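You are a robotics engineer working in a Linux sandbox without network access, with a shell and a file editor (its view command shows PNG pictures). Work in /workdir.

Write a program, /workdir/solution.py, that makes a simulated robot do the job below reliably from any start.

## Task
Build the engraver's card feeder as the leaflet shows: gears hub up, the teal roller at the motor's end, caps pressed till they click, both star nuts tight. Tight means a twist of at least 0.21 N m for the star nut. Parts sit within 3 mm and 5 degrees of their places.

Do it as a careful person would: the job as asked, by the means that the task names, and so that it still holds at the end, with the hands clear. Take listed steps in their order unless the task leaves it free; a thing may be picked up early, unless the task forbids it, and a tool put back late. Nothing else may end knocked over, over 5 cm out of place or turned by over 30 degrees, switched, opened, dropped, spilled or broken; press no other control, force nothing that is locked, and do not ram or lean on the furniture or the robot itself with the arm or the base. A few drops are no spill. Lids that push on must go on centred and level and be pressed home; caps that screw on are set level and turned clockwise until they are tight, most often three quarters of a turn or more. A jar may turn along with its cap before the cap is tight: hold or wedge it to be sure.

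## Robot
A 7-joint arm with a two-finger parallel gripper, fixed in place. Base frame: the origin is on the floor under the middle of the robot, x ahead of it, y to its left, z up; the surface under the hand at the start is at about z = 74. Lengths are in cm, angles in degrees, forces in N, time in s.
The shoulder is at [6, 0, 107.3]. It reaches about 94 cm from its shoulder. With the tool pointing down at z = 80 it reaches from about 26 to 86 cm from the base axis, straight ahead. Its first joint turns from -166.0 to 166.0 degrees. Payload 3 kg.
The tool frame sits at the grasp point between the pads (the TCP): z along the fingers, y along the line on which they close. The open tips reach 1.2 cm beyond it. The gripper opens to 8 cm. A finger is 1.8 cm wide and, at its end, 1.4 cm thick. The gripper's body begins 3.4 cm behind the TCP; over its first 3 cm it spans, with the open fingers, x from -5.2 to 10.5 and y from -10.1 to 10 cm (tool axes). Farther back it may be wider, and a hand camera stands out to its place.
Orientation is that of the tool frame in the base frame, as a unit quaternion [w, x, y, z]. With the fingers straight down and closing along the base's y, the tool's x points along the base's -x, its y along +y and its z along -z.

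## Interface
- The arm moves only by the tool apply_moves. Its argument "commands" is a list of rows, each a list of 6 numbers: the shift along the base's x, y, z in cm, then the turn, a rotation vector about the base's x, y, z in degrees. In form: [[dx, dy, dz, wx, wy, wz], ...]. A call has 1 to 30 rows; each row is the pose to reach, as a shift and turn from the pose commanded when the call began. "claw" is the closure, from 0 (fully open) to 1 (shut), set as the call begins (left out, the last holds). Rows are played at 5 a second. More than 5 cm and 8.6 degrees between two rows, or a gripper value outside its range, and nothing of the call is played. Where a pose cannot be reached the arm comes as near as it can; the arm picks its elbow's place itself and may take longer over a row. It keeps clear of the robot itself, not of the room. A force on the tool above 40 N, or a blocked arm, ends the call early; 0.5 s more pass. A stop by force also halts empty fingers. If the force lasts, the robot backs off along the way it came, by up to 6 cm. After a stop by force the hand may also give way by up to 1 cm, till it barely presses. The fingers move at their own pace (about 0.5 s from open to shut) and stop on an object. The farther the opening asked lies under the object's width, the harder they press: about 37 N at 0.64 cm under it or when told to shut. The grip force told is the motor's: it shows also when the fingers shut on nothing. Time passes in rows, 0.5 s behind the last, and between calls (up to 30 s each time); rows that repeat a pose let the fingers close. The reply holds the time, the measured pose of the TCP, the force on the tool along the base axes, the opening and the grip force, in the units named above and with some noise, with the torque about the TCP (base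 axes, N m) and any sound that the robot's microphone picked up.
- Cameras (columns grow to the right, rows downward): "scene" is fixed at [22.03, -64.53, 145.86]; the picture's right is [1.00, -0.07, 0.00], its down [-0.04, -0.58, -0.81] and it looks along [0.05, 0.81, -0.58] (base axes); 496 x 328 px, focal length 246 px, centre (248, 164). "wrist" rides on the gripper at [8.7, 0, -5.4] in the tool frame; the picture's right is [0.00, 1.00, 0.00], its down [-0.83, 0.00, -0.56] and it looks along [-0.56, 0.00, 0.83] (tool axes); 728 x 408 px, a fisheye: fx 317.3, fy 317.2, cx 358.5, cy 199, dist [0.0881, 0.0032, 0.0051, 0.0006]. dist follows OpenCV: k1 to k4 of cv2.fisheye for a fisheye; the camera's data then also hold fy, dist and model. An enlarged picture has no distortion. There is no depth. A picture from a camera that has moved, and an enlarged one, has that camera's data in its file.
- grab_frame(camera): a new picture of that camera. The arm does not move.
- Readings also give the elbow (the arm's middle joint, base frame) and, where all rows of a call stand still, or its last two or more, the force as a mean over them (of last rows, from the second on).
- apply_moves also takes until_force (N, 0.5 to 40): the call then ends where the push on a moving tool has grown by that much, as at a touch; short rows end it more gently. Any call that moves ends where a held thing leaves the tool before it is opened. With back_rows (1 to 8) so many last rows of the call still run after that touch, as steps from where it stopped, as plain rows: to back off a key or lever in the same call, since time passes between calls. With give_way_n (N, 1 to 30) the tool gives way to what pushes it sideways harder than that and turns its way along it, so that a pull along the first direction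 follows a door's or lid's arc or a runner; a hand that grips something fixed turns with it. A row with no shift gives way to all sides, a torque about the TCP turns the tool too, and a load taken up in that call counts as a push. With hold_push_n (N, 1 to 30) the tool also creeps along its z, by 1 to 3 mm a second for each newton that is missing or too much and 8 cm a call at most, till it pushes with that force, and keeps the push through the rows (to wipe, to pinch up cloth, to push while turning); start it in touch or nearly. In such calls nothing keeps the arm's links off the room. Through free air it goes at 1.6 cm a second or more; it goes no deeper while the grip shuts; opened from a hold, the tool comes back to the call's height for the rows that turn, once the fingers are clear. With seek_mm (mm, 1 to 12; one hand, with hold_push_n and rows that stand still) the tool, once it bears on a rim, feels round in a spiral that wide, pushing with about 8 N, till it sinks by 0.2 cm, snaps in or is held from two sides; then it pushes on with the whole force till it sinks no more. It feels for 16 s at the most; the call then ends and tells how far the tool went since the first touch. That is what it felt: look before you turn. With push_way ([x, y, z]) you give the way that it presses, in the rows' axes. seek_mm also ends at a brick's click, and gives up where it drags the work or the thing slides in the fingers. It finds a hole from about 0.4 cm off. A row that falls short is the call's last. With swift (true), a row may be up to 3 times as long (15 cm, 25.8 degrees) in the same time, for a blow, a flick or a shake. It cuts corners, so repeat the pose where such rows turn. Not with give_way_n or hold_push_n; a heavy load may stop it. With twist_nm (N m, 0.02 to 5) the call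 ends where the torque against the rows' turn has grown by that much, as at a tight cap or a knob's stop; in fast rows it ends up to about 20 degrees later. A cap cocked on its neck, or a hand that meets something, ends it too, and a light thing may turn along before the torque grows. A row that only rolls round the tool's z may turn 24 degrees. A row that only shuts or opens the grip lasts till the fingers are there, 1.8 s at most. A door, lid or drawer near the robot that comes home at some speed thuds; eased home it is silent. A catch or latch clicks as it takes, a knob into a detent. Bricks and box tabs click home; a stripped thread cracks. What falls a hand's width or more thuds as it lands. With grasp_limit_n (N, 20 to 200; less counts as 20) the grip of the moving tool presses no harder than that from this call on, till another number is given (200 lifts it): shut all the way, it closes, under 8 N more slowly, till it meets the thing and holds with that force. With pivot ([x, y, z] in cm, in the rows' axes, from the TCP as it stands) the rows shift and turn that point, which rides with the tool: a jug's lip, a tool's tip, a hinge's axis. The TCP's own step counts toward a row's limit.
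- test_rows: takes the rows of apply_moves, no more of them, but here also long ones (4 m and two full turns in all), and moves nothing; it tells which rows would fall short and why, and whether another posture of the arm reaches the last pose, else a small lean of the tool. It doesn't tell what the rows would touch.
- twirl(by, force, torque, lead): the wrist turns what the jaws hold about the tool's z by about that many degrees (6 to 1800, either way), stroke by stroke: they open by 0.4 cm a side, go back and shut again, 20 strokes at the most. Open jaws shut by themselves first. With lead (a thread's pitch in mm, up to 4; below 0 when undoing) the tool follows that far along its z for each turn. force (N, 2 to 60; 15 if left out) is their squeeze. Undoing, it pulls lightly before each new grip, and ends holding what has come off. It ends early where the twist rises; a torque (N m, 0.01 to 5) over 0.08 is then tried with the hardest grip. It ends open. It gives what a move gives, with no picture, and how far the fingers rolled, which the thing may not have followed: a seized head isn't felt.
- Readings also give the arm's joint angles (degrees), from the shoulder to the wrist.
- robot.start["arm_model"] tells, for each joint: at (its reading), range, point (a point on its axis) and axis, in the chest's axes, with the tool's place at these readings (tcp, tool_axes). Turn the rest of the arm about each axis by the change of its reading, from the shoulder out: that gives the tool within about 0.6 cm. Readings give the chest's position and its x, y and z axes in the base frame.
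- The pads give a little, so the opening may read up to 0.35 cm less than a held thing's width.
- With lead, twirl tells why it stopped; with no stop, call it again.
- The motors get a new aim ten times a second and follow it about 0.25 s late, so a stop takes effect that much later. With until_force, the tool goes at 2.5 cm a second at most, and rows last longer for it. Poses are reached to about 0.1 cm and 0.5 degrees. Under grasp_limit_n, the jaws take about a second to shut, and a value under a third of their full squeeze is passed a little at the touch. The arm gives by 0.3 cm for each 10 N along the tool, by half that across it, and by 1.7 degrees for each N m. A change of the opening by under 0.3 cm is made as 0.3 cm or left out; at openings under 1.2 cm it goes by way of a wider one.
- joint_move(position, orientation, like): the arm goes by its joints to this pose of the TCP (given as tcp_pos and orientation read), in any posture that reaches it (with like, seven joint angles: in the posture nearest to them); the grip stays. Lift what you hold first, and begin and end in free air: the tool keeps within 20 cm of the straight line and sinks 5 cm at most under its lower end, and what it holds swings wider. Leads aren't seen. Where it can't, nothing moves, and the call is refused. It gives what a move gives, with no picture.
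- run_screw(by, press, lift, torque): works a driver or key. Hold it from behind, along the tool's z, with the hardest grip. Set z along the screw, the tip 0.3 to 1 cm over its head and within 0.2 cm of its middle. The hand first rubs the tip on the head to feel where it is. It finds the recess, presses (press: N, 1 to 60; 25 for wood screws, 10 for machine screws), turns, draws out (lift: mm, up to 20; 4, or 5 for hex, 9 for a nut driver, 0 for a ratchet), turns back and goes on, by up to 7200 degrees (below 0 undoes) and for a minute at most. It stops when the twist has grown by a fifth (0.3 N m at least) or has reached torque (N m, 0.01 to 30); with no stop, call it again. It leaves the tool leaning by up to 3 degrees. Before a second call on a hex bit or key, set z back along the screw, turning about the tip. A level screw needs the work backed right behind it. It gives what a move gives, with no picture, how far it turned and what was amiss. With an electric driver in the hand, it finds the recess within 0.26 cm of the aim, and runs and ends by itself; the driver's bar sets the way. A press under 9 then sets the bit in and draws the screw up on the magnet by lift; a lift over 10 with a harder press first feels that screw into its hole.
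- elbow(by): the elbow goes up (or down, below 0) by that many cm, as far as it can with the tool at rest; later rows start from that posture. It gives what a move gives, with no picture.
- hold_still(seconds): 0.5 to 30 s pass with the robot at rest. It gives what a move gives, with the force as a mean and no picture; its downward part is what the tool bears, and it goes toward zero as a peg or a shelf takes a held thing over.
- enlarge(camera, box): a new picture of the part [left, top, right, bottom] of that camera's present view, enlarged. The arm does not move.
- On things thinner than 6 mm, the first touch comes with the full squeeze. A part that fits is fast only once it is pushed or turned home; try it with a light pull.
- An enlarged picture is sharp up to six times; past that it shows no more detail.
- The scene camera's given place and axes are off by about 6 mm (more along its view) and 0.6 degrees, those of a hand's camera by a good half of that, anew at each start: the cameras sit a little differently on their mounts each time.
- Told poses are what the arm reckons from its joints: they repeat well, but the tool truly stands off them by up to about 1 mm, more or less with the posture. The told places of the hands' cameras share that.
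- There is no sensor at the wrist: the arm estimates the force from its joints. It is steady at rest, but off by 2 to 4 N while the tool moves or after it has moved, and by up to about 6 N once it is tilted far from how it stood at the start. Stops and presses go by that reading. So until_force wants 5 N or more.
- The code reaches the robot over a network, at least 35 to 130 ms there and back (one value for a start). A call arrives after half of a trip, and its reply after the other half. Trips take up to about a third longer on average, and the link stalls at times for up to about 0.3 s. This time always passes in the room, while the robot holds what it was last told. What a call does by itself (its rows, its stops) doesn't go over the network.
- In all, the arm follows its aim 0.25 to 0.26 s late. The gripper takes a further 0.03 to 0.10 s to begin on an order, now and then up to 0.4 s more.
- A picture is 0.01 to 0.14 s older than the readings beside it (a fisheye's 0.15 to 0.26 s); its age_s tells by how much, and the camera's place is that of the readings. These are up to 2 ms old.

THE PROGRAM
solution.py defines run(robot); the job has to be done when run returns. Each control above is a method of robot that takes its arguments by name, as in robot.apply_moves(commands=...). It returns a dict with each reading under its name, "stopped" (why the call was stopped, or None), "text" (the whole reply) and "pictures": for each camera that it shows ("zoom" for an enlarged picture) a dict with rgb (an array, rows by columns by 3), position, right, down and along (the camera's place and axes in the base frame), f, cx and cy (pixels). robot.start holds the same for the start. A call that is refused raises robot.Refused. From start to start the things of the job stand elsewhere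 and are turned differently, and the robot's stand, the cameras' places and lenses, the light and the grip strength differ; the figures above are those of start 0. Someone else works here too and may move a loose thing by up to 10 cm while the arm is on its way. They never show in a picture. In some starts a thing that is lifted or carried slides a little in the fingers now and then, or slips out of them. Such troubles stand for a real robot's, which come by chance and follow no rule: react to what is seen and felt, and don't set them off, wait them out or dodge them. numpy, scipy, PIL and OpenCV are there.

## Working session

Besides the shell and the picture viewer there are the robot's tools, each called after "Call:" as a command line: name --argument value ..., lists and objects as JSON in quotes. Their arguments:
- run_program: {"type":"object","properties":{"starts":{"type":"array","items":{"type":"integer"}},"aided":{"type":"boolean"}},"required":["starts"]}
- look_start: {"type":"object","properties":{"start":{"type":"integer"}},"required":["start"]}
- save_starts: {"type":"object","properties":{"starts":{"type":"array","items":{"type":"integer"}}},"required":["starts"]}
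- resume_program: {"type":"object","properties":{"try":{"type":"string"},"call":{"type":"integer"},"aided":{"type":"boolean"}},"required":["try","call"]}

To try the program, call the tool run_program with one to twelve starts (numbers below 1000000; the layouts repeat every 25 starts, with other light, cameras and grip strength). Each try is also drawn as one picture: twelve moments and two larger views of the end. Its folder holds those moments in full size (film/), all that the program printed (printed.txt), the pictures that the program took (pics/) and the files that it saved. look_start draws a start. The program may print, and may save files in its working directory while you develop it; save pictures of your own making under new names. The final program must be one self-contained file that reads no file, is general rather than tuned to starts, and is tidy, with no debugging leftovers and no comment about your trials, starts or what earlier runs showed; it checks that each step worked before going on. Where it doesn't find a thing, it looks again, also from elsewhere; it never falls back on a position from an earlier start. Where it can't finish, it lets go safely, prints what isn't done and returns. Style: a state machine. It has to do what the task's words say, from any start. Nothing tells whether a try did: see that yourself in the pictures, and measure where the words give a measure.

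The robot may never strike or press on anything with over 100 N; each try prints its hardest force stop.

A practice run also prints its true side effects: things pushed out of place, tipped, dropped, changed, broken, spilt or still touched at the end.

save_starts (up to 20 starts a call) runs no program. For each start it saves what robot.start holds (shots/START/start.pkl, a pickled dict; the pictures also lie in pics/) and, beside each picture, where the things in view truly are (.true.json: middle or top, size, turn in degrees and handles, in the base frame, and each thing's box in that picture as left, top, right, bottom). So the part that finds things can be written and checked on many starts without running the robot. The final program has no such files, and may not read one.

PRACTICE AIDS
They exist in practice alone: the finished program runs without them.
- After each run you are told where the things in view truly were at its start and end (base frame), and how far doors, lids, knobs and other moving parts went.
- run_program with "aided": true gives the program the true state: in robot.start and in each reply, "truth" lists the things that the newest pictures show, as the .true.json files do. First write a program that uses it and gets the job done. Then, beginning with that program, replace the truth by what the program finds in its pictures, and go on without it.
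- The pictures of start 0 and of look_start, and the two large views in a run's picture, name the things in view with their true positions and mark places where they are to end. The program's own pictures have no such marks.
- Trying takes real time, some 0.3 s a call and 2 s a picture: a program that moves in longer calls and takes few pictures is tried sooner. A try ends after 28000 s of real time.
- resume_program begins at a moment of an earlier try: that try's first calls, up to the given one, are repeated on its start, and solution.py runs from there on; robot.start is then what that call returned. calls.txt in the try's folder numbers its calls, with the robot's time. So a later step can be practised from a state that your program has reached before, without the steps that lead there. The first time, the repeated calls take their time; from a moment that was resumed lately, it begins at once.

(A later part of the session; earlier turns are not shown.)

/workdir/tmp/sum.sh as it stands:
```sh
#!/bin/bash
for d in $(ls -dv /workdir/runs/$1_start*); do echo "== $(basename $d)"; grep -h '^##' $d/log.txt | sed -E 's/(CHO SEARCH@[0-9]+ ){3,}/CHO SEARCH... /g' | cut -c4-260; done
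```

Call:
run_program --starts '[26,27,53,29,31,57,34,35,36,38,39,40]'

```text
start 26: the program ran to its end; ended at 617 s after 443 calls; force stops 0; side effects: none; picture: runs/027_start26/film.png
truly, at the start (base frame, cm): feeder chassis middle [47.6, 40.0, 78.1], turned -155.0 degrees; feeder deck middle [33.0, 63.7, 75.7], turned -41.0 degrees; bearing bar middle [38.2, 69.5, 75.8], turned -41.0 degrees; drive gear middle [23.8, 40.7, 74.6], turned -58.0 degrees; drive roller middle [45.5, 18.3, 75.1], turned -112.0 degrees; cleaning roller middle [55.5, 21.1, 75.1], turned -62.0 degrees; drive gear middle [32.0, 47.1, 74.6], turned -17.0 degrees; drive roller middle [50.9, 23.2, 75.1], turned -42.0 degrees; drive gear middle [24.3, 59.2, 74.6], turned -43.0 degrees; drive roller middle [71.1, 16.7, 75.1], turned -117.0 degrees; idler gear middle [20.8, 45.3, 74.6], turned -90.0 degrees; spacer sleeve middle [63.4, 36.5, 75.2], turned -118.0 degrees; idler gear middle [9.6, 54.6, 74.6], turned 42.0 degrees; spacer sleeve middle [66.4, 40.0, 75.2], turned 27.0 degrees; star nut middle [73.2, 22.5, 74.8], turned -42.0 degrees; star nut middle [86.4, 17.8, 74.8], turned 92.0 degrees
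truly, at the end (base frame, cm): feeder chassis middle [47.6, 40.0, 78.1], turned -155.0 degrees; feeder deck middle [46.8, 41.8, 77.2], turned -155.0 degrees; bearing bar middle [38.2, 69.5, 75.8], turned -41.0 degrees; drive gear middle [47.3, 40.7, 76.0], turned -82.0 degrees; drive roller middle [52.4, 43.0, 78.6], turned -17.0 degrees; cleaning roller middle [55.5, 21.1, 75.1], turned -62.0 degrees; drive roller middle [42.2, 38.3, 78.6], turned -26.0 degrees; drive gear middle [42.2, 38.3, 76.0], turned -77.0 degrees; drive roller middle [47.3, 40.6, 78.6], turned -81.0 degrees; pinch roller middle [60.2, 28.1, 75.1], turned 136.0 degrees; idler gear middle [49.8, 41.9, 76.0], turned -175.0 degrees; spacer sleeve middle [63.4, 36.5, 75.2], turned -118.0 degrees; idler gear middle [44.8, 39.5, 76.0], turned -66.0 degrees; spacer sleeve middle [44.2, 22.9, 75.2], turned -127.0 degrees; shaft cap middle [65.5, 30.9, 74.7], turned 161.0 degrees; shaft cap middle [74.1, 33.4, 74.7], turned 173.0 degrees

start 27: the program ran to its end; ended at 1150 s after 586 calls; force stops 0; side effects: none; picture: runs/027_start27/film.png
truly, at the start (base frame, cm): feeder chassis middle [50.0, 26.4, 78.1], turned 16.0 degrees; feeder deck middle [44.2, 51.5, 75.7], turned -53.0 degrees; bearing bar middle [50.5, 56.2, 75.8], turned -53.0 degrees; drive gear middle [33.8, 33.8, 74.6], turned 54.0 degrees; drive roller middle [60.1, -1.0, 75.1], turned -147.0 degrees; cleaning roller middle [64.0, 2.1, 75.1], turned -105.0 degrees; drive gear middle [40.9, 38.3, 74.6], turned -45.0 degrees; drive roller middle [76.4, 13.7, 75.1], turned -103.0 degrees; pinch roller middle [79.1, -6.3, 75.1], turned 51.0 degrees; drive gear middle [36.5, 63.4, 74.6], turned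 153.0 degrees; drive roller middle [62.0, -8.3, 75.1], turned -165.0 degrees; pinch roller middle [54.6, 13.1, 75.1], turned -77.0 degrees; idler gear middle [25.4, 37.9, 74.6], turned 124.0 degrees; spacer sleeve middle [67.6, -6.2, 75.2], turned -116.0 degrees; idler gear middle [25.9, 47.6, 74.6], turned 118.0 degrees; spacer sleeve middle [69.4, -18.5, 75.2], turned 61.0 degrees
truly, at the end (base frame, cm): feeder chassis middle [49.9, 26.3, 78.1], turned 16.0 degrees; feeder deck middle [50.4, 24.4, 77.2], turned 16.0 degrees; bearing bar middle [50.0, 25.7, 80.3], turned -164.0 degrees; drive gear middle [50.0, 25.6, 76.0], turned 26.0 degrees; drive roller middle [44.7, 24.1, 78.6], turned -48.0 degrees; cleaning roller middle [45.4, 21.6, 78.6], turned -38.0 degrees; drive gear middle [44.7, 24.1, 76.0], turned 12.0 degrees; drive roller middle [50.1, 25.7, 78.6], turned -145.0 degrees; pinch roller middle [56.1, 24.8, 78.6], turned 122.0 degrees; drive gear middle [55.4, 27.2, 76.0], turned 113.0 degrees; drive roller middle [55.4, 27.2, 78.6], turned -128.0 degrees; pinch roller middle [50.8, 23.2, 78.6], turned -21.0 degrees; spacer sleeve middle [58.7, 28.2, 78.7], turned 87.0 degrees; shaft cap middle [45.4, 21.6, 80.5], turned 114.0 degrees; shaft cap middle [50.8, 23.1, 80.5], turned 140.0 degrees; shaft cap middle [56.2, 24.7, 80.5], turned 127.0 degrees

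start 53: the program ran to its end; ended at 1038 s after 530 calls; force stops 0; side effects: none; picture: runs/027_start53/film.png
truly, at the start (base frame, cm): feeder chassis middle [48.4, 39.1, 78.1], turned 168.0 degrees; feeder deck middle [33.2, 65.2, 75.7], turned -41.0 degrees; bearing bar middle [38.4, 71.1, 75.8], turned -41.0 degrees; drive gear middle [32.9, 50.7, 74.6], turned -29.0 degrees; drive roller middle [42.9, 15.6, 75.1], turned 150.0 degrees; cleaning roller middle [69.1, 23.0, 75.1], turned -74.0 degrees; drive gear middle [26.2, 47.1, 74.6], turned -43.0 degrees; drive roller middle [62.6, 13.0, 75.1], turned -137.0 degrees; pinch roller middle [56.9, 7.5, 75.1], turned -128.0 degrees; drive gear middle [15.0, 63.3, 74.6], turned 8.0 degrees; drive roller middle [64.7, 5.5, 75.1], turned -39.0 degrees; pinch roller middle [57.7, 24.5, 75.1], turned -49.0 degrees; idler gear middle [28.3, 55.4, 74.6], turned 61.0 degrees; spacer sleeve middle [30.8, 35.5, 75.2], turned 53.0 degrees; idler gear middle [20.1, 45.1, 74.6], turned 178.0 degrees; spacer sleeve middle [71.2, 8.0, 75.2], turned 176.0 degrees
truly, at the end (base frame, cm): feeder chassis middle [48.3, 39.0, 78.1], turned 168.0 degrees; feeder deck middle [48.7, 40.9, 77.2], turned 168.0 degrees; bearing bar middle [48.5, 39.6, 80.3], turned -12.0 degrees; drive roller middle [54.0, 38.5, 78.6], turned -129.0 degrees; cleaning roller middle [54.5, 41.1, 78.6], turned -51.0 degrees; drive gear middle [48.5, 39.7, 76.0], turned -50.0 degrees; drive roller middle [48.5, 39.7, 78.6], turned -104.0 degrees; pinch roller middle [43.6, 43.4, 78.6], turned -95.0 degrees; drive gear middle [43.0, 40.8, 76.0], turned 6.0 degrees; drive roller middle [43.0, 40.8, 78.6], turned 39.0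 degrees; pinch roller middle [49.0, 42.2, 78.6], turned -24.0 degrees; spacer sleeve middle [39.7, 41.6, 78.7], turned -93.0 degrees; shaft cap middle [54.5, 41.1, 80.5], turned 34.0 degrees; shaft cap middle [43.5, 43.4, 80.5], turned -167.0 degrees; shaft cap middle [49.0, 42.2, 80.5], turned -96.0 degrees; star nut middle [57.3, 37.8, 81.5], turned -66.0 degrees

start 29: the program ran to its end; ended at 1040 s after 518 calls; force stops 0; side effects: none; picture: runs/027_start29/film.png
truly, at the start (base frame, cm): feeder chassis middle [45.2, 42.8, 78.1], turned 31.0 degrees; feeder deck middle [37.3, 66.3, 75.7], turned -55.0 degrees; bearing bar middle [43.7, 70.8, 75.8], turned -55.0 degrees; drive gear middle [35.1, 49.6, 74.6], turned -64.0 degrees; drive roller middle [46.3, 27.2, 75.1], turned 27.0 degrees; cleaning roller middle [62.3, 31.6, 75.1], turned -119.0 degrees; drive gear middle [24.1, 57.9, 74.6], turned 115.0 degrees; drive roller middle [47.9, 12.6, 75.1], turned 179.0 degrees; pinch roller middle [65.4, 9.1, 75.1], turned -65.0 degrees; drive gear middle [27.6, 80.8, 74.6], turned 95.0 degrees; drive roller middle [58.2, 8.3, 75.1], turned -158.0 degrees; pinch roller middle [52.6, 28.7, 75.1], turned -68.0 degrees; idler gear middle [30.9, 56.2, 74.6], turned -1.0 degrees; spacer sleeve middle [54.8, 32.6, 75.2], turned 76.0 degrees; idler gear middle [21.3, 69.6, 74.6], turned -33.0 degrees; spacer sleeve middle [72.6, 26.3, 75.2], turned -127.0 degrees
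truly, at the end (base frame, cm): feeder chassis middle [45.0, 42.8, 78.1], turned 31.0 degrees; feeder deck middle [46.1, 41.1, 77.2], turned 31.0 degrees; bearing bar middle [45.4, 42.2, 80.3], turned 31.0 degrees; drive roller middle [40.6, 39.3, 78.6], turned 118.0 degrees; cleaning roller middle [42.0, 37.1, 78.6], turned -113.0 degrees; drive roller middle [45.4, 42.2, 78.6], turned -155.0 degrees; pinch roller middle [51.5, 42.9, 78.6], turned 6.0 degrees; drive roller middle [50.2, 45.1, 78.6], turned -126.0 degrees; pinch roller middle [46.7, 40.0, 78.6], turned -17.0 degrees; shaft cap middle [46.7, 39.9, 80.5], turned -58.0 degrees; shaft cap middle [41.9, 37.1, 80.5], turned -143.0 degrees; shaft cap middle [51.5, 42.8, 80.5], turned 136.0 degrees; star nut middle [37.7, 37.6, 81.5], turned -53.0 degrees; star nut middle [53.1, 46.8, 81.5], turned -178.0 degrees; leaflet middle [71.2, 58.4, 87.3], turned -52.0 degrees; deck rest middle [39.6, 67.9, 74.7], turned -55.0 degrees

start 31: the program ran to its end; ended at 1033 s after 531 calls; force stops 0; side effects: none; picture: runs/027_start31/film.png
truly, at the start (base frame, cm): feeder chassis middle [36.4, 33.9, 78.1], turned 179.0 degrees; feeder deck middle [25.8, 63.7, 75.7], turned -41.0 degrees; bearing bar middle [30.9, 69.6, 75.8], turned -41.0 degrees; drive gear middle [24.0, 44.2, 74.6], turned -142.0 degrees; drive roller middle [58.6, 18.5, 75.1], turned 74.0 degrees; cleaning roller middle [64.0, 28.0, 75.1], turned 19.0 degrees; drive gear middle [21.5, 55.7, 74.6], turned -42.0 degrees; drive roller middle [58.1, 29.1, 75.1], turned -34.0 degrees; pinch roller middle [66.6, 35.5, 75.1], turned 40.0 degrees; drive gear middle [12.5, 73.0, 74.6], turned -67.0 degrees; drive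 roller middle [49.8, 21.3, 75.1], turned -86.0 degrees; pinch roller middle [53.8, 24.7, 75.1], turned -38.0 degrees; idler gear middle [15.2, 44.5, 74.6], turned 117.0 degrees; spacer sleeve middle [56.1, 42.5, 75.2], turned -161.0 degrees; idler gear middle [14.8, 59.0, 74.6], turned -17.0 degrees; spacer sleeve middle [73.3, 14.0, 75.2], turned -5.0 degrees
truly, at the end (base frame, cm): feeder chassis middle [36.4, 33.8, 78.1], turned 178.0 degrees; feeder deck middle [36.4, 35.8, 77.2], turned 178.0 degrees; bearing bar middle [36.5, 34.5, 80.3], turned -2.0 degrees; drive gear middle [42.0, 34.3, 76.0], turned -94.0 degrees; drive roller middle [30.8, 34.6, 78.6], turned 142.0 degrees; cleaning roller middle [42.1, 36.9, 78.6], turned 32.0 degrees; drive gear middle [36.4, 34.5, 76.0], turned -40.0 degrees; drive roller middle [36.4, 34.5, 78.6], turned -16.0 degrees; pinch roller middle [30.9, 37.3, 78.6], turned 68.0 degrees; drive gear middle [30.8, 34.7, 76.0], turned -69.0 degrees; drive roller middle [42.0, 34.3, 78.6], turned -28.0 degrees; pinch roller middle [36.5, 37.1, 78.6], turned -20.0 degrees; spacer sleeve middle [27.4, 34.8, 78.7], turned 97.0 degrees; shaft cap middle [42.1, 36.9, 80.5], turned 33.0 degrees; shaft cap middle [36.5, 37.1, 80.5], turned 109.0 degrees; shaft cap middle [30.9, 37.3, 80.5], turned 58.0 degrees

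start 57: the program ran to its end; ended at 1030 s after 525 calls; force stops 0; side effects: none; picture: runs/027_start57/film.png
truly, at the start (base frame, cm): feeder chassis middle [53.8, 26.2, 78.1], turned 50.0 degrees; feeder deck middle [41.3, 51.2, 75.7], turned -59.0 degrees; bearing bar middle [47.9, 55.3, 75.8], turned -59.0 degrees; drive gear middle [47.9, 38.8, 74.6], turned 164.0 degrees; drive roller middle [43.3, 13.8, 75.1], turned -145.0 degrees; cleaning roller middle [60.7, 4.8, 75.1], turned -67.0 degrees; drive gear middle [31.0, 31.1, 74.6], turned -134.0 degrees; drive roller middle [43.3, 5.0, 75.1], turned -91.0 degrees; pinch roller middle [63.3, -3.5, 75.1], turned -26.0 degrees; drive gear middle [21.3, 57.6, 74.6], turned -5.0 degrees; drive roller middle [55.4, -0.4, 75.1], turned 77.0 degrees; pinch roller middle [59.1, 11.8, 75.1], turned -180.0 degrees; idler gear middle [37.6, 33.5, 74.6], turned 160.0 degrees; spacer sleeve middle [49.2, 6.8, 75.2], turned -31.0 degrees; idler gear middle [19.1, 43.9, 74.6], turned -122.0 degrees; spacer sleeve middle [36.4, 17.7, 75.2], turned 42.0 degrees
truly, at the end (base frame, cm): feeder chassis middle [53.6, 26.2, 78.1], turned 50.0 degrees; feeder deck middle [55.1, 25.0, 77.2], turned 50.0 degrees; bearing bar middle [54.1, 25.8, 80.3], turned -130.0 degrees; drive gear middle [50.6, 21.5, 76.0], turned 73.0 degrees; drive roller middle [50.6, 21.5, 78.6], turned 154.0 degrees; cleaning roller middle [52.6, 19.9, 78.6], turned 32.0 degrees; drive gear middle [54.2, 25.8, 76.0], turned -124.0 degrees; drive roller middle [54.2, 25.8, 78.6], turned -41.0 degrees; pinch roller middle [59.8, 28.4, 78.6], turned 73.0 degrees; drive gear middle [57.8, 30.0, 76.0], turned -26.0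 degrees; drive roller middle [57.8, 30.1, 78.6], turned 137.0 degrees; pinch roller middle [56.2, 24.1, 78.6], turned -116.0 degrees; spacer sleeve middle [60.0, 32.7, 78.7], turned -11.0 degrees; spacer sleeve middle [48.4, 18.9, 78.7], turned 41.0 degrees; shaft cap middle [52.5, 19.8, 80.5], turned 159.0 degrees; shaft cap middle [59.8, 28.4, 80.5], turned -71.0 degrees

start 34: the program ran to its end; ended at 1022 s after 521 calls; force stops 0; side effects: none; picture: runs/027_start34/film.png
truly, at the start (base frame, cm): feeder chassis middle [62.1, 4.4, 78.1], turned -178.0 degrees; feeder deck middle [56.3, 42.8, 75.7], turned -87.0 degrees; bearing bar middle [64.0, 43.3, 75.8], turned -87.0 degrees; drive gear middle [56.3, 15.4, 74.6], turned 91.0 degrees; drive roller middle [39.8, 4.0, 75.1], turned -162.0 degrees; cleaning roller middle [66.2, -5.5, 75.1], turned -177.0 degrees; drive gear middle [44.9, 20.8, 74.6], turned 160.0 degrees; drive roller middle [48.0, -6.3, 75.1], turned -35.0 degrees; pinch roller middle [42.4, -10.6, 75.1], turned 153.0 degrees; drive gear middle [46.9, 37.4, 74.6], turned -132.0 degrees; drive roller middle [49.8, -13.1, 75.1], turned -20.0 degrees; pinch roller middle [44.8, -0.2, 75.1], turned -91.0 degrees; idler gear middle [38.7, 24.4, 74.6], turned 13.0 degrees; spacer sleeve middle [52.2, -23.6, 75.2], turned 157.0 degrees; idler gear middle [36.9, 31.4, 74.6], turned 123.0 degrees; spacer sleeve middle [43.6, 11.6, 75.2], turned -141.0 degrees
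truly, at the end (base frame, cm): feeder chassis middle [62.1, 4.4, 78.1], turned -178.0 degrees; feeder deck middle [62.0, 6.3, 77.2], turned -178.0 degrees; bearing bar middle [62.0, 5.1, 80.3], turned -178.0 degrees; drive roller middle [56.5, 4.8, 78.6], turned -160.0 degrees; cleaning roller middle [67.6, 7.9, 78.6], turned -161.0 degrees; drive roller middle [67.7, 5.3, 78.6], turned -14.0 degrees; pinch roller middle [56.4, 7.5, 78.6], turned -140.0 degrees; drive roller middle [62.1, 5.0, 78.6], turned 11.0 degrees; pinch roller middle [62.0, 7.7, 78.6], turned -49.0 degrees; spacer sleeve middle [53.1, 4.8, 78.7], turned -174.0 degrees; shaft cap middle [62.0, 7.7, 80.5], turned 102.0 degrees; shaft cap middle [67.6, 7.9, 80.5], turned -40.0 degrees; shaft cap middle [56.4, 7.5, 80.5], turned 68.0 degrees; star nut middle [53.1, 4.8, 81.5], turned 84.0 degrees; star nut middle [71.1, 5.4, 81.5], turned -98.0 degrees; leaflet middle [84.8, 14.0, 87.3], turned -81.0 degrees

start 35: the program ran to its end; ended at 1023 s after 532 calls; force stops 0; side effects: none; picture: runs/027_start35/film.png
truly, at the start (base frame, cm): feeder chassis middle [43.3, 41.8, 78.1], turned 92.0 degrees; feeder deck middle [30.2, 65.2, 75.7], turned -42.0 degrees; bearing bar middle [35.4, 71.1, 75.8], turned -42.0 degrees; drive gear middle [30.7, 52.2, 74.6], turned 0.0 degrees; drive roller middle [61.8, 27.0, 75.1], turned -83.0 degrees; cleaning roller middle [65.0, 41.3, 75.1], turned -25.0 degrees; drive gear middle [22.9, 55.1, 74.6], turned -2.0 degrees; drive roller middle [67.3, 21.9, 75.1], turned 129.0 degrees; pinch roller middle [81.8, 37.1, 75.1], turned -41.0 degrees; drive gear middle [16.3, 71.2, 74.6], turned 172.0 degrees; drive roller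 middle [57.2, 17.7, 75.1], turned -60.0 degrees; pinch roller middle [63.3, 34.7, 75.1], turned 71.0 degrees; idler gear middle [26.3, 43.4, 74.6], turned -128.0 degrees; spacer sleeve middle [49.5, 63.0, 75.2], turned -137.0 degrees; idler gear middle [16.9, 57.5, 74.6], turned 165.0 degrees; spacer sleeve middle [76.8, 27.1, 75.2], turned -74.0 degrees
truly, at the end (base frame, cm): feeder chassis middle [43.2, 41.8, 78.1], turned 92.0 degrees; feeder deck middle [45.1, 41.8, 77.2], turned 92.0 degrees; bearing bar middle [43.8, 41.9, 80.3], turned -88.0 degrees; drive gear middle [44.1, 36.2, 76.0], turned -59.0 degrees; drive roller middle [44.0, 36.2, 78.6], turned -112.0 degrees; cleaning roller middle [46.6, 36.3, 78.6], turned -97.0 degrees; drive gear middle [43.9, 41.8, 76.0], turned -71.0 degrees; drive roller middle [43.8, 47.4, 78.6], turned -143.0 degrees; pinch roller middle [46.3, 47.5, 78.6], turned 120.0 degrees; drive gear middle [43.7, 47.4, 76.0], turned -167.0 degrees; drive roller middle [43.9, 41.8, 78.6], turned -80.0 degrees; pinch roller middle [46.5, 41.9, 78.6], turned 8.0 degrees; spacer sleeve middle [44.1, 32.8, 78.7], turned -122.0 degrees; spacer sleeve middle [43.6, 50.8, 78.7], turned -42.0 degrees; shaft cap middle [46.5, 41.9, 80.5], turned -102.0 degrees; shaft cap middle [46.6, 36.3, 80.5], turned 110.0 degrees

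start 36: the program ran to its end; ended at 1079 s after 571 calls; force stops 4, the hardest at 49 N; side effects: none; picture: runs/027_start36/film.png
truly, at the start (base frame, cm): feeder chassis middle [43.6, 30.3, 78.1], turned -133.0 degrees; feeder deck middle [40.0, 57.0, 75.7], turned -64.0 degrees; bearing bar middle [47.0, 60.4, 75.8], turned -64.0 degrees; drive gear middle [35.7, 46.0, 74.6], turned -77.0 degrees; drive roller middle [46.5, 14.4, 75.1], turned 73.0 degrees; cleaning roller middle [55.0, 17.9, 75.1], turned -53.0 degrees; drive gear middle [29.7, 53.8, 74.6], turned -36.0 degrees; drive roller middle [50.2, 7.8, 75.1], turned -91.0 degrees; pinch roller middle [56.6, -4.9, 75.1], turned -17.0 degrees; drive gear middle [21.7, 63.0, 74.6], turned -19.0 degrees; drive roller middle [55.7, 1.9, 75.1], turned -36.0 degrees; pinch roller middle [56.5, 11.4, 75.1], turned -107.0 degrees; idler gear middle [24.8, 37.5, 74.6], turned 37.0 degrees; spacer sleeve middle [52.4, 21.9, 75.2], turned 122.0 degrees; idler gear middle [26.9, 42.9, 74.6], turned -103.0 degrees; spacer sleeve middle [65.2, 26.2, 75.2], turned -98.0 degrees
truly, at the end (base frame, cm): feeder chassis middle [43.5, 30.3, 78.1], turned -133.0 degrees; feeder deck middle [42.1, 31.7, 77.2], turned -133.0 degrees; bearing bar middle [43.0, 30.8, 80.3], turned -133.0 degrees; drive roller middle [46.9, 34.9, 78.6], turned 108.0 degrees; cleaning roller middle [45.0, 36.7, 78.6], turned 19.0 degrees; drive gear middle [43.0, 30.8, 76.0], turned -49.0 degrees; drive roller middle [43.1, 30.8, 78.6], turned -44.0 degrees; pinch roller middle [37.3, 28.5, 78.6], turned 80.0 degrees; drive gear middle [39.2, 26.7, 76.0], turned -42.0 degrees; drive roller middle [39.2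, 26.7, 78.6], turned 20.0 degrees; pinch roller middle [41.2, 32.5, 78.6], turned -26.0 degrees; spacer sleeve middle [36.9, 24.3, 78.7], turned -87.0 degrees; shaft cap middle [45.0, 36.7, 80.5], turned 86.0 degrees; shaft cap middle [41.1, 32.6, 80.5], turned 143.0 degrees; shaft cap middle [37.3, 28.5, 80.5], turned -126.0 degrees; star nut middle [49.2, 37.4, 81.5], turned -120.0 degrees

start 38: the program ran to its end; ended at 1066 s after 539 calls; force stops 1, the hardest at 40 N; side effects: none; picture: runs/027_start38/film.png
truly, at the start (base frame, cm): feeder chassis middle [46.3, 32.0, 78.1], turned -147.0 degrees; feeder deck middle [35.8, 54.1, 75.7], turned -43.0 degrees; bearing bar middle [41.2, 59.8, 75.8], turned -43.0 degrees; drive gear middle [29.6, 45.7, 74.6], turned -102.0 degrees; drive roller middle [45.0, 10.8, 75.1], turned -34.0 degrees; cleaning roller middle [55.8, 11.0, 75.1], turned 168.0 degrees; drive gear middle [22.0, 48.6, 74.6], turned -100.0 degrees; drive roller middle [50.5, 17.0, 75.1], turned -29.0 degrees; pinch roller middle [63.1, 21.5, 75.1], turned -62.0 degrees; drive roller middle [54.7, 0.3, 75.1], turned -19.0 degrees; pinch roller middle [58.1, 15.3, 75.1], turned 76.0 degrees; idler gear middle [22.7, 37.9, 74.6], turned -79.0 degrees; spacer sleeve middle [75.1, 17.2, 75.2], turned -19.0 degrees; spacer sleeve middle [61.5, 4.7, 75.2], turned 131.0 degrees; shaft cap middle [64.5, 33.5, 74.7], turned -11.0 degrees; shaft cap middle [69.2, 30.9, 74.7], turned -106.0 degrees
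truly, at the end (base frame, cm): feeder chassis middle [46.3, 32.0, 78.1], turned -147.0 degrees; feeder deck middle [45.2, 33.6, 77.2], turned -147.0 degrees; bearing bar middle [45.9, 32.5, 80.3], turned -147.0 degrees; drive roller middle [46.0, 32.5, 78.6], turned -11.0 degrees; cleaning roller middle [49.2, 37.8, 78.6], turned -111.0 degrees; drive gear middle [46.0, 32.5, 76.0], turned -127.0 degrees; drive roller middle [50.6, 35.6, 78.6], turned -7.0 degrees; pinch roller middle [44.5, 34.7, 78.6], turned 1.0 degrees; drive gear middle [41.3, 29.5, 76.0], turned -141.0 degrees; drive roller middle [41.3, 29.5, 78.6], turned 24.0 degrees; pinch roller middle [39.8, 31.7, 78.6], turned 133.0 degrees; spacer sleeve middle [38.3, 27.6, 78.7], turned -11.0 degrees; shaft cap middle [49.2, 37.8, 80.5], turned 31.0 degrees; shaft cap middle [44.5, 34.7, 80.5], turned -94.0 degrees; shaft cap middle [39.8, 31.7, 80.5], turned 10.0 degrees; star nut middle [53.5, 37.5, 81.5], turned -64.0 degrees

start 39: the program ran to its end; ended at 1083 s after 580 calls; force stops 2, the hardest at 52 N; side effects: none; picture: runs/027_start39/film.png
truly, at the start (base frame, cm): feeder chassis middle [29.1, 43.3, 78.1], turned 13.0 degrees; feeder deck middle [5.2, 71.2, 75.7], turned -38.0 degrees; bearing bar middle [10.0, 77.4, 75.8], turned -38.0 degrees; drive gear middle [15.3, 53.8, 74.6], turned 14.0 degrees; drive roller middle [38.2, 23.1, 75.1], turned 38.0 degrees; cleaning roller middle [44.5, 35.6, 75.1], turned -21.0 degrees; drive gear middle [0.4, 60.1, 74.6], turned -6.0 degrees; drive roller middle [40.1, 28.2, 75.1], turned -17.0 degrees; pinch roller middle [57.3, 32.3, 75.1], turned 85.0 degrees; drive gear middle [-7.1, 61.3, 74.6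], turned -136.0 degrees; drive roller middle [51.1, 27.0, 75.1], turned -116.0 degrees; pinch roller middle [45.6, 39.9, 75.1], turned 118.0 degrees; idler gear middle [9.2, 50.0, 74.6], turned 113.0 degrees; spacer sleeve middle [41.4, 54.0, 75.2], turned -170.0 degrees; idler gear middle [6.3, 55.0, 74.6], turned -34.0 degrees; spacer sleeve middle [70.3, 30.4, 75.2], turned 5.0 degrees
truly, at the end (base frame, cm): feeder chassis middle [29.1, 43.1, 78.1], turned 13.0 degrees; feeder deck middle [29.6, 41.2, 77.2], turned 13.0 degrees; bearing bar middle [29.3, 42.4, 80.3], turned -167.0 degrees; drive roller middle [29.2, 42.5, 78.6], turned 60.0 degrees; cleaning roller middle [24.4, 38.7, 78.6], turned 2.0 degrees; drive roller middle [23.8, 41.3, 78.6], turned 44.0 degrees; pinch roller middle [35.2, 41.2, 78.6], turned 113.0 degrees; drive roller middle [34.7, 43.7, 78.6], turned -123.0 degrees; pinch roller middle [29.8, 40.0, 78.6], turned 101.0 degrees; spacer sleeve middle [20.5, 40.5, 78.7], turned -33.0 degrees; spacer sleeve middle [38.0, 44.4, 78.7], turned -24.0 degrees; shaft cap middle [24.3, 38.7, 80.5], turned -29.0 degrees; shaft cap middle [29.8, 39.9, 80.5], turned 0.0 degrees; shaft cap middle [35.3, 41.2, 80.5], turned -29.0 degrees; star nut middle [20.5, 40.4, 81.5], turned -34.0 degrees; star nut middle [38.0, 44.4, 81.5], turned 8.0 degrees

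start 40: the program ran to its end; ended at 683 s after 405 calls; force stops 0; side effects: none; picture: runs/027_start40/film.png
truly, at the start (base frame, cm): feeder chassis middle [50.4, 38.5, 78.1], turned -150.0 degrees; feeder deck middle [36.4, 64.5, 75.7], turned -51.0 degrees; bearing bar middle [42.5, 69.4, 75.8], turned -51.0 degrees; drive gear middle [37.1, 47.8, 74.6], turned -132.0 degrees; drive roller middle [43.8, 13.3, 75.1], turned 132.0 degrees; cleaning roller middle [55.1, 25.3, 75.1], turned -86.0 degrees; drive gear middle [24.3, 51.2, 74.6], turned -176.0 degrees; drive roller middle [50.5, 6.8, 75.1], turned 166.0 degrees; pinch roller middle [63.1, 0.3, 75.1], turned -129.0 degrees; drive gear middle [21.9, 44.7, 74.6], turned -73.0 degrees; drive roller middle [70.7, -1.2, 75.1], turned -145.0 degrees; pinch roller middle [45.4, 22.1, 75.1], turned -98.0 degrees; idler gear middle [29.6, 47.8, 74.6], turned 15.0 degrees; spacer sleeve middle [29.2, 33.8, 75.2], turned 37.0 degrees; idler gear middle [26.8, 63.8, 74.6], turned 37.0 degrees; spacer sleeve middle [61.7, 21.7, 75.2], turned -38.0 degrees
truly, at the end (base frame, cm): feeder chassis middle [50.4, 38.5, 78.1], turned -150.0 degrees; feeder deck middle [49.5, 40.2, 77.2], turned -150.0 degrees; bearing bar middle [42.5, 69.4, 75.8], turned -51.0 degrees; drive gear middle [54.9, 42.0, 76.0], turned -72.0 degrees; drive roller middle [55.0, 41.9, 78.6], turned 153.0 degrees; cleaning roller middle [55.1, 25.3, 75.1], turned -86.0 degrees; drive gear middle [50.1, 39.1, 76.0], turned 154.0 degrees; drive roller middle [50.1, 39.1, 78.6], turned -164.0 degrees; pinch roller middle [63.1, 0.3, 75.1], turned -129.0 degrees; drive gear middle [45.2, 36.3, 76.0], turned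 -108.0 degrees; drive roller middle [45.2, 36.3, 78.6], turned -105.0 degrees; pinch roller middle [45.4, 22.1, 75.1], turned -98.0 degrees; idler gear middle [52.5, 40.5, 76.0], turned -55.0 degrees; spacer sleeve middle [57.9, 43.6, 78.7], turned -6.0 degrees; idler gear middle [47.7, 37.7, 76.0], turned 12.0 degrees; spacer sleeve middle [58.9, 33.5, 74.7], turned -83.0 degrees
```

```bash
cd /workdir; tmp/sum.sh 027
```

```text
== 027_start26
survey missing {} extra {} leaflet 0.82 low []
5 idler gear c151: CHO LOC GRA CAR SEARCH@127 CHO LOC GRA CAR ALI THR REL CHE
7 drive roller c202: CHO LOC GRA LOC LOC GRA CAR ALI THR REL CHE
9 drive roller c267: CHO SEARCH@222 CHO LOC GRA CAR ALI THR REL CHE
END done 9 calls 443 real 1156 grip 22.7 CHO LOC LOC GRA LOC GRA LOC GRA LOC GRA CAR ALI CAR ALI THR CAR ALI THR CAR ALI THR CAR ALI THR CAR ALI THR CAR ALI THR CAR ALI THR CAR ALI THR CAR ALI THR CAR ALI THR CAR ALI THR CAR
== 027_start27
survey missing {} extra {} leaflet 0.8 low []
8 drive roller c224: CHO LOC GRA CAR SEARCH@188 CHO LOC GRA CAR SEARCH@200 CHO LOC GRA CAR ALI THR REL CHE
17 cap c445: CHO LOC GRA CAR SET_DOWN@409 SEARCH@413 CHO LOC GRA CAR ALI THR REL CHE PRE CHE
19 star nut c525: CHO LOC GRA CAR SET_DOWN@472 SEARCH@476 CHO LOC GRA CAR ALI THR SCR CHE TIG CHE TIG CHE
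20 star nut c585: CHO LOC GRA CAR SET_DOWN@532 SEARCH@536 CHO LOC GRA CAR ALI THR SCR CHE TIG CHE TIG CHE
END done 20 calls 586 real 3319 grip 27.7 CHO
== 027_start29
survey missing {} extra {} leaflet 0.79 low [('idler gear', 0.82), ('idler gear', 0.82), ('drive gear', 0.8)]
END done 20 calls 518 real 3194 grip 29.7 CHO
== 027_start31
survey missing {} extra {} leaflet 0.81 low []
5 idler gear c151: CHO LOC GRA LOC LOC GRA CAR ALI THR REL CHE
END done 20 calls 531 real 3246 grip 32.9 CHO
== 027_start34
survey missing {} extra {} leaflet 0.79 low []
END done 20 calls 521 real 3202 grip 42.7 CHO
== 027_start35
survey missing {} extra {} leaflet 0.76 low [('drive gear', 0.84), ('idler gear', 0.84)]
20 star nut c531: CHO LOC GRA CAR SET_DOWN@478 SEARCH@482 CHO LOC GRA CAR ALI THR SCR CHE TIG CHE TIG CHE
END done 20 calls 532 real 3158 grip 36.8 CHO
== 027_start36
survey missing {} extra {} leaflet 0.84 low []
5 idler gear c155: CHO LOC GRA CAR ALI CAR ALI CAR ALI CAR ALI THR REL CHE
7 drive roller c203: CHO LOC GRA CAR ALI THR REL CHE PRE CHE
20 star nut c570: CHO LOC GRA CAR ALI THR SCR CHE TIG CHE TIG CHE TIG CHE TIG CHE TIG CHE
END done 20 calls 571 real 3451 grip 39.8 CHO
== 027_start38
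survey missing {} extra {} leaflet 0.83 low []
7 drive roller c188: CHO LOC GRA CAR ALI THR REL CHE PRE CHE
20 star nut c538: CHO LOC GRA CAR SET_DOWN@486 SEARCH@490 CHO LOC GRA CAR ALI THR SCR CHE TIG CHE TIG CHE
END done 20 calls 539 real 3176 grip 42.8 CHO
== 027_start39
survey missing {} extra {'star nut': 1} leaflet 0.9 low [('star nut', 0.73)]
5 idler gear c152: CHO LOC GRA LOC LOC GRA CAR ALI THR REL CHE
18 bearing bar c452: CHO LOC GRA CAR SEARCH@428 CHO LOC GRA CAR ALI THR REL CHE
19 star nut c515: CHO LOC GRA CAR ALI THR SCR CHE TIG CHE TIG CHE TIG CHE TIG CHE
20 star nut c579: CHO LOC GRA CAR SET_DOWN@522 SEARCH@526 CHO LOC GRA CAR ALI THR SCR CHE TIG CHE TIG CHE
END done 20 calls 580 real 3469 grip 24.9 CHO
== 027_start40
2 drive gear c112: CHO LOC SEARCH@63 CHO LOC SEARCH@70 CHO LOC LOC LOC LOC LOC LOC LOC GRA CAR ALI THR REL CHE
3 drive gear c139: CHO LOC SEARCH@115 CHO LOC GRA CAR ALI THR REL CHE
7 drive roller c227: CHO LOC GRA CAR ALI THR REL CHE PRE CHE
10 spacer sleeve c300: CHO LOC GRA CAR SEARCH@276 CHO LOC GRA CAR ALI THR REL CHE
END done 10 calls 405 real 1197 grip 26.9 CHO LOC SEARCH@306 CHO LOC SEARCH@312 CHO LOC SEARCH@319 CHO LOC SEARCH@326 CHO SEARCH@330 CHO LOC SEARCH@358 CHO LOC SEARCH@365 CHO LOC SEARCH@372 CHO LOC SEARCH@380 CHO LOC SEARCH@387 CHO LOC SEARCH@394 CHO LOC SE
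== 027_start53
survey missing {} extra {} leaflet 0.88 low []
7 drive roller c192: CHO LOC GRA CAR SEARCH@168 CHO LOC GRA CAR ALI THR REL CHE
END done 20 calls 530 real 3158 grip 22.0 CHO
== 027_start57
survey missing {} extra {} leaflet 0.81 low []
END done 20 calls 525 real 3337 grip 38.8 CHO
```

```bash
cd /workdir && awk '/CHOOSE spacer sleeve/{f=1} f' runs/027_start26/log.txt | cut -c1-210 | head -95
```

```text
CHOOSE spacer sleeve at the motor's end c267
LOCATE  c267
  c268 t409 apply 5 {'claw': 0.0} -> [63.53, 36.51, 84.15] F[0.7, -0.2, -1.1] w7.98 g0.1 q3 -116 q7 -26  
   v70 small cap 0.97, spacer  0.87
LOCATE  c270
  c271 t416 apply 3 {'claw': 0.0} -> [65.39, 38.71, 84.12] F[2.4, -1.5, -0.6] w7.98 g0.1 q3 -90 q7 -12  {'out of reach, approached as far as the arm can': 'row 3 (row 3: joint 1 at its end (1 is at the shoulder
  c272 t417 apply 1 {} -> [65.39, 38.7, 86.14] F[1.7, -1.4, -1.6] w7.98 g0.1 q3 -91 q7 -11  
  c273 t417 apply 1 {'claw': 0.0} -> [65.43, 38.8, 86.06] F[3.6, -0.4, -2.0] w7.98 g0.1 q3 -91 q7 -11  {'out of reach, approached as far as the arm can': 'row 1 (row 1: joint 1 at its end (1 is at the shoulder)
  c274 t418 apply 1 {} -> [65.43, 38.68, 88.08] F[2.6, 0.4, -2.5] w7.98 g0.1 q3 -92 q7 -11  
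   v71 small spacer  0.89, spacer  0.88
GRASP  c276
  c277 t424 apply 3 {'claw': 0.62} -> [65.56, 38.73, 87.72] F[3.0, -0.1, -2.1] w3.01 g0.1 q3 -92 q7 -11  {'out of reach, approached as far as the arm can': 'row 1 (row 1: joint 1 at its end (1 is at the shoulde
  c278 t425 apply 1 {} -> [65.57, 38.73, 89.65] F[0.4, -0.7, 0.4] w3.01 g0.1 q3 -90 q7 -11  
  c279 t426 apply 3 {'claw': 0.62} -> [65.67, 38.66, 89.31] F[0.6, 0.0, -1.6] w3.01 g0.1 q3 -89 q7 -10  {'out of reach, approached as far as the arm can': 'row 1 (row 1: joint 1 at its end (1 is at the shoulder
  c280 t427 apply 1 {} -> [65.65, 38.64, 91.25] F[2.6, -1.1, -1.0] w3.01 g0.1 q3 -90 q7 -10  
LOCATE  c280
  c281 t431 apply 5 {'claw': 0.0} -> [65.71, 38.6, 91.12] F[1.4, -0.7, -0.8] w7.98 g0.0 q3 -89 q7 -10  {'out of reach, approached as far as the arm can': 'row 1 (row 1: joint 1 at its end (1 is at the shoulder)
  c282 t432 apply 1 {} -> [65.72, 38.42, 93.09] F[1.9, -0.4, -2.6] w7.98 g0.0 q3 -89 q7 -10  
  c283 t433 apply 5 {'claw': 0.0} -> [65.71, 38.43, 93.06] F[1.9, -0.4, -2.6] w7.98 g0.1 q3 -89 q7 -10  {'out of reach, approached as far as the arm can': 'row 1 (row 1: joint 1 at its end (1 is at the shoulder
  c284 t434 apply 1 {} -> [65.82, 38.3, 95.17] F[0.9, 0.6, -2.7] w7.98 g0.1 q3 -88 q7 -10  
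   v72 small spacer  0.90, spacer  0.88
GRASP  c286
  c287 t440 apply 5 {'claw': 0.62} -> [65.83, 38.29, 95.16] F[1.0, 0.5, -2.7] w2.97 g0.0 q3 -88 q7 -10  {'out of reach, approached as far as the arm can': 'row 1 (row 1: joint 1 at its end (1 is at the shoulder
  c288 t441 apply 1 {} -> [65.94, 38.12, 96.48] F[0.8, 0.3, -0.5] w2.97 g0.1 q3 -89 q7 -10  {'out of reach, approached as far as the arm can': 'row 1 (row 1: joint 1 at its end (1 is at the shoulder); short by 
  c289 t442 apply 5 {'claw': 0.62} -> [66.05, 38.26, 94.26] F[0.5, -0.6, -1.5] w2.97 g0.0 q3 -92 q7 -6  {'out of reach, approached as far as the arm can': 'row 1 (row 1: joint 1 at its end (1 is at the shoulder
  c290 t443 apply 1 {} -> [66.16, 38.09, 95.72] F[1.4, -0.8, 0.0] w2.97 g0.0 q3 -92 q7 -6  {'out of reach, approached as far as the arm can': 'row 1 (row 1: joint 1 at its end (1 is at the shoulder); short by 0
LOCATE  c290
  c291 t450 apply 8 {'claw': 0.0} -> [66.19, 38.19, 94.73] F[1.8, -0.6, -0.9] w7.98 g0.1 q3 -92 q7 -0  {'out of reach, approached as far as the arm can': 'row 1 (row 1: joint 1 at its end (1 is at the shoulder)
  c292 t451 apply 1 {} -> [66.27, 38.04, 96.11] F[1.2, -1.6, -2.1] w7.98 g0.2 q3 -92 q7 -1  {'out of reach, approached as far as the arm can': 'row 1 (row 1: joint 1 at its end (1 is at the shoulder); short by 
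  c293 t452 apply 8 {'claw': 0.0} -> [66.34, 38.09, 95.21] F[1.5, -1.4, -1.2] w7.98 g0.1 q3 -92 q7 4  {'out of reach, approached as far as the arm can': 'row 1 (row 1: joint 1 at its end (1 is at the shoulder);
  c294 t453 apply 1 {} -> [66.37, 37.95, 96.45] F[1.0, 0.0, -3.3] w7.98 g0.0 q3 -92 q7 4  {'out of reach, approached as far as the arm can': 'row 1 (row 1: joint 1 at its end (1 is at the shoulder); short by 0.
   v73 small spacer  0.96, spacer  0.89
GRASP  c296
  c297 t462 apply 7 {'claw': 0.62} -> [66.43, 38.08, 94.86] F[1.4, -0.4, 0.1] w3.01 g0.0 q3 -92 q7 9  {'out of reach, approached as far as the arm can': 'row 1 (row 1: joint 1 at its end (1 is at the shoulder);
  c298 t463 apply 1 {} -> [66.53, 37.91, 96.22] F[2.2, -0.3, -0.3] w3.01 g0.0 q3 -91 q7 9  {'out of reach, approached as far as the arm can': 'row 1 (row 1: joint 1 at its end (1 is at the shoulder); short by 0
  c299 t464 apply 6 {'claw': 0.62} -> [66.5, 38.1, 94.25] F[1.3, -0.4, -1.7] w3.01 g0.1 q3 -93 q7 14  {'out of reach, approached as far as the arm can': 'row 1 (row 1: joint 1 at its end (1 is at the shoulder);
  c300 t465 apply 1 {} -> [66.62, 37.94, 95.75] F[1.1, -1.9, -2.1] w3.01 g0.0 q3 -92 q7 14  {'out of reach, approached as far as the arm can': 'row 1 (row 1: joint 1 at its end (1 is at the shoulder); short by 
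LOCATE  c300
  c301 t475 apply 19 {'claw': 0.0} -> [66.39, 39.98, 84.14] F[1.6, -1.3, -0.4] w8.01 g0.0 q3 -102 q7 -117  
   v74 small spacer  0.82, spacer  0.81
GRASP  c303
  c304 t485 apply 2 {'claw': 0.62} -> [66.45, 39.96, 79.15] F[-0.5, -1.6, 0.4] w3.04 g0.2 q3 -104 q7 -116  
  c305 t486 apply 4 {'until_force': 12} -> [66.38, 39.97, 76.07] F[1.6, 0.1, -0.6] w3.04 g0.0 q3 -106 q7 -116  
  c306 t487 apply 1 {'claw': 1.0} -> [66.36, 40.0, 76.08] F[1.9, -0.1, -0.4] w1.44 g22.4 q3 -106 q7 -116  
  c307 t488 apply 2 {} -> [66.37, 39.95, 79.11] F[0.8, 0.2, -2.6] w1.44 g22.5 q3 -104 q7 -116  
CARRY  c307
  c308 t491 apply 21 {} -> [63.72, 41.18, 79.19] F[1.1, 0.4, -0.2] w1.44 g21.9 q3 -92 q7 -82  {'out of reach, approached as far as the arm can': 'row 6 (row 6: joint 1, 2 at its end (1 is at the shoulder); shor
  c309 t492 apply 2 {} -> [63.71, 41.18, 81.15] F[3.0, -2.4, -1.3] w1.44 g21.9 q3 -94 q7 -82  
  c310 t493 apply 16 {} -> [63.5, 41.26, 81.17] F[2.4, -1.2, -1.4] w1.44 g22.2 q3 -90 q7 -78  {'out of reach, approached as far as the arm can': 'row 1 (row 1: joint 1, 2 at its end (1 is at the shoulder); shor
  c311 t494 apply 2 {} -> [63.5, 41.24, 83.1] F[1.8, -1.0, -0.3] w1.44 g21.8 q3 -91 q7 -78  
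ALIGN  c311
   v75 fit chassis 0.49 [47.60 40.06 74.04] yaw -155.0 lean 0.0 moved [-0.01   0.031  0.036][ 0.01 -0.02  0.06]
   v75 flat chassis 0.49 [47.60 40.06 74.04] yaw -155.0 lean 0.0
   v76 held spacer sleeve 0.98 [63.42 41.43 80.93] yaw 150.9 lean 8.0 local [-0.427  0.015  2.162] exp [-0.449 -0.     2.099]
  c315 t500 apply 18 {} -> [44.18, 36.77, 100.71] F[1.1, -1.6, -1.8] w1.44 g22.5 q3 -82 q7 42  
   v77 flat chassis 0.66 [47.58 40.03 74.02] yaw -155.1 lean 0.2
CARRY  c317
  c318 t504 apply 10 {} -> [49.79, 40.71, 91.72] F[2.9, -0.7, -1.8] w1.44 g22.4 q3 -92 q7 36  {'out of reach, approached as far as the arm can': 'row 6 (row 6: joint 1 at its end (1 is at the shoulder); short b
  c319 t505 apply 2 {} -> [49.79, 40.67, 93.75] F[1.3, -1.2, -1.5] w1.44 g21.9 q3 -91 q7 36  
  c320 t506 apply 6 {} -> [49.98, 40.63, 93.61] F[0.9, 0.1, -2.0] w1.44 g22.3 q3 -90 q7 37  {'out of reach, approached as far as the arm can': 'row 1 (row 1: joint 1 at its end (1 is at the shoulder); short by 
  c321 t507 apply 2 {} -> [50.0, 40.61, 95.68] F[2.2, -2.0, -1.5] w1.44 g22.1 q3 -90 q7 36  
ALIGN  c321
   v78 fit chassis 0.86 [47.56 40.07 74.03] yaw -155.0 lean 0.1 moved [ 0.003 -0.046  0.031][ 0.07 -0.03  0.07]
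   v79 held spacer sleeve 0.84 [49.84 40.57 93.51] yaw 44.2 lean 0.6 local [-0.413  0.066  2.131] exp [-0.427  0.015  2.162]
THREAD  c324
  c325 t510 apply 6 {} -> [50.14, 40.56, 95.58] F[2.0, -2.9, -1.4] w1.44 g22.0 q3 -90 q7 36  {'out of reach, approached as far as the arm can': 'row 1 (row 1: joint 1 at its end (1 is at the shoulder); short by
  c326 t511 apply 2 {} -> [50.1, 40.6, 97.64] F[1.9, -2.1, -1.4] w1.44 g22.1 q3 -90 q7 35  
  c327 t512 apply 7 {} -> [50.09, 40.62, 97.62] F[1.4, -1.6, -0.6] w1.44 g21.9 q3 -90 q7 35  {'out of reach, approached as far as the arm can': 'row 1 (row 1: joint 1 at its end (1 is at the shoulder); short by
  c328 t513 apply 2 {} -> [50.1, 40.6, 99.56] F[1.7, -2.6, -1.1] w1.44 g22.3 q3 -91 q7 34  
CARRY  c328
  c329 t514 apply 8 {} -> [50.09, 40.61, 99.58] F[1.6, -2.5, -1.0] w1.44 g22.4 q3 -91 q7 34  {'out of reach, approached as far as the arm can': 'row 1 (row 1: joint 1 at its end (1 is at the shoulder); short by
  c330 t515 apply 2 {} -> [50.26, 40.54, 101.73] F[3.4, -1.4, 1.3] w1.44 g21.7 q3 -90 q7 33  
  c331 t516 apply 8 {} -> [50.27, 40.53, 101.71] F[3.5, -1.4, 1.4] w1.44 g21.9 q3 -90 q7 33  {'out of reach, approached as far as the arm can': 'row 1 (row 1: joint 1 at its end (1 is at the shoulder); short by
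  c332 t517 apply 2 {} -> [50.37, 40.29, 103.75] F[0.7, 1.2, -0.1] w1.44 g22.1 q3 -90 q7 33  
ALIGN  c332
   v80 fit chassis 0.86 [47.57 40.06 74.01] yaw -155.1 lean 0.1 moved [-0.001  0.017  0.006][ 0.03 -0.04 -0.02]
   v81 held spacer sleeve 0.83 [50.24 40.27 101.53] yaw 43.2 lean 0.2 local [-0.418  0.067  2.175] exp [-0.413  0.066  2.131]
THREAD  c335
  c336 t520 apply 9 {} -> [50.37, 40.3, 103.74] F[0.7, 1.0, -0.2] w1.44 g22.3 q3 -90 q7 33  {'out of reach, approached as far as the arm can': 'row 1 (row 1: joint 1 at its end (1 is at the shoulder); short by 
  c337 t521 apply 2 {} -> [50.52, 40.16, 105.76] F[1.3, -2.4, -0.6] w1.44 g22.0 q3 -95 q7 29  
  c338 t522 apply 10 {} -> [50.52, 40.17, 105.76] F[1.2, -2.5, -0.7] w1.44 g22.1 q3 -95 q7 29  {'out of reach, approached as far as the arm can': 'row 1 (row 1: joint 1 at its end (1 is at the shoulder); short 
  c339 t523 apply 2 {} -> [50.63, 39.99, 107.76] F[2.1, -1.9, -0.6] w1.44 g22.0 q3 -95 q7 28  
CARRY  c339
  c340 t524 apply 11 {} -> [50.68, 39.98, 107.81] F[2.1, -1.2, -0.7] w1.44 g22.3 q3 -95 q7 28  {'out of reach, approached as far as the arm can': 'row 1 (row 1: joint 1 at its end (1 is at the shoulder); short 
  c341 t525 apply 2 {} -> [50.77, 39.89, 109.14] F[1.0, -0.9, -1.3] w1.44 g22.2 q3 -90 q7 30  {'out of reach, approached as far as the arm can': 'row 2 (row 2: joint 1 at its end (1 is at the shoulder); short b
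  c342 t526 apply 12 {} -> [50.85, 39.89, 109.0] F[0.8, -1.6, 0.2] w1.44 g22.0 q3 -90 q7 30  {'out of reach, approached as far as the arm can': 'row 1 (row 1: joint 1 at its end (1 is at the shoulder); short by
  c343 t527 apply 2 {} -> [50.76, 39.79, 110.91] F[1.2, -1.7, -1.3] w1.44 g22.4 q3 -92 q7 28  
ALIGN  c343
   v82 fit chassis 0.84 [47.58 40.09 74.02] yaw -155.1 lean 0.0 moved [-0.024 -0.025  0.015][-0.01 -0.03 -0.  ]
   v83 held spacer sleeve 0.88 [50.66 39.79 108.71] yaw 42.3 lean 1.3 local [-0.417  0.049  2.15 ] exp [-0.418  0.067  2.175]
THREAD  c346
  c347 t530 apply 12 {} -> [50.76, 39.79, 110.9] F[1.1, -1.7, -1.3] w1.44 g22.4 q3 -92 q7 28  {'out of reach, approached as far as the arm can': 'row 1 (row 1: joint 1 at its end (1 is at the shoulder); short b
  c348 t531 apply 2 {} -> [50.8, 39.67, 111.43] F[1.5, -2.4, -0.8] w1.44 g21.9 q3 -92 q7 28  {'out of reach, approached as far as the arm can': 'row 1 (row 1: joint 1 at its end (1 is at the shoulder); short by
  c349 t532 apply 13 {} -> [51.16, 39.71, 110.7] F[1.5, -1.1, 1.6] w1.44 g21.9 q3 -88 q7 30  {'out of reach, approached as far as the arm can': 'row 1 (row 1: joint 1 at its end (1 is at the shoulder); short by
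  c350 t533 apply 2 {} -> [51.25, 39.6, 111.78] F[2.3, -1.6, -1.8] w1.44 g22.5 q3 -93 q7 27  {'out of reach, approached as far as the arm can': 'row 2 (row 2: joint 1 at its end (1 is at the shoulder); short by
```

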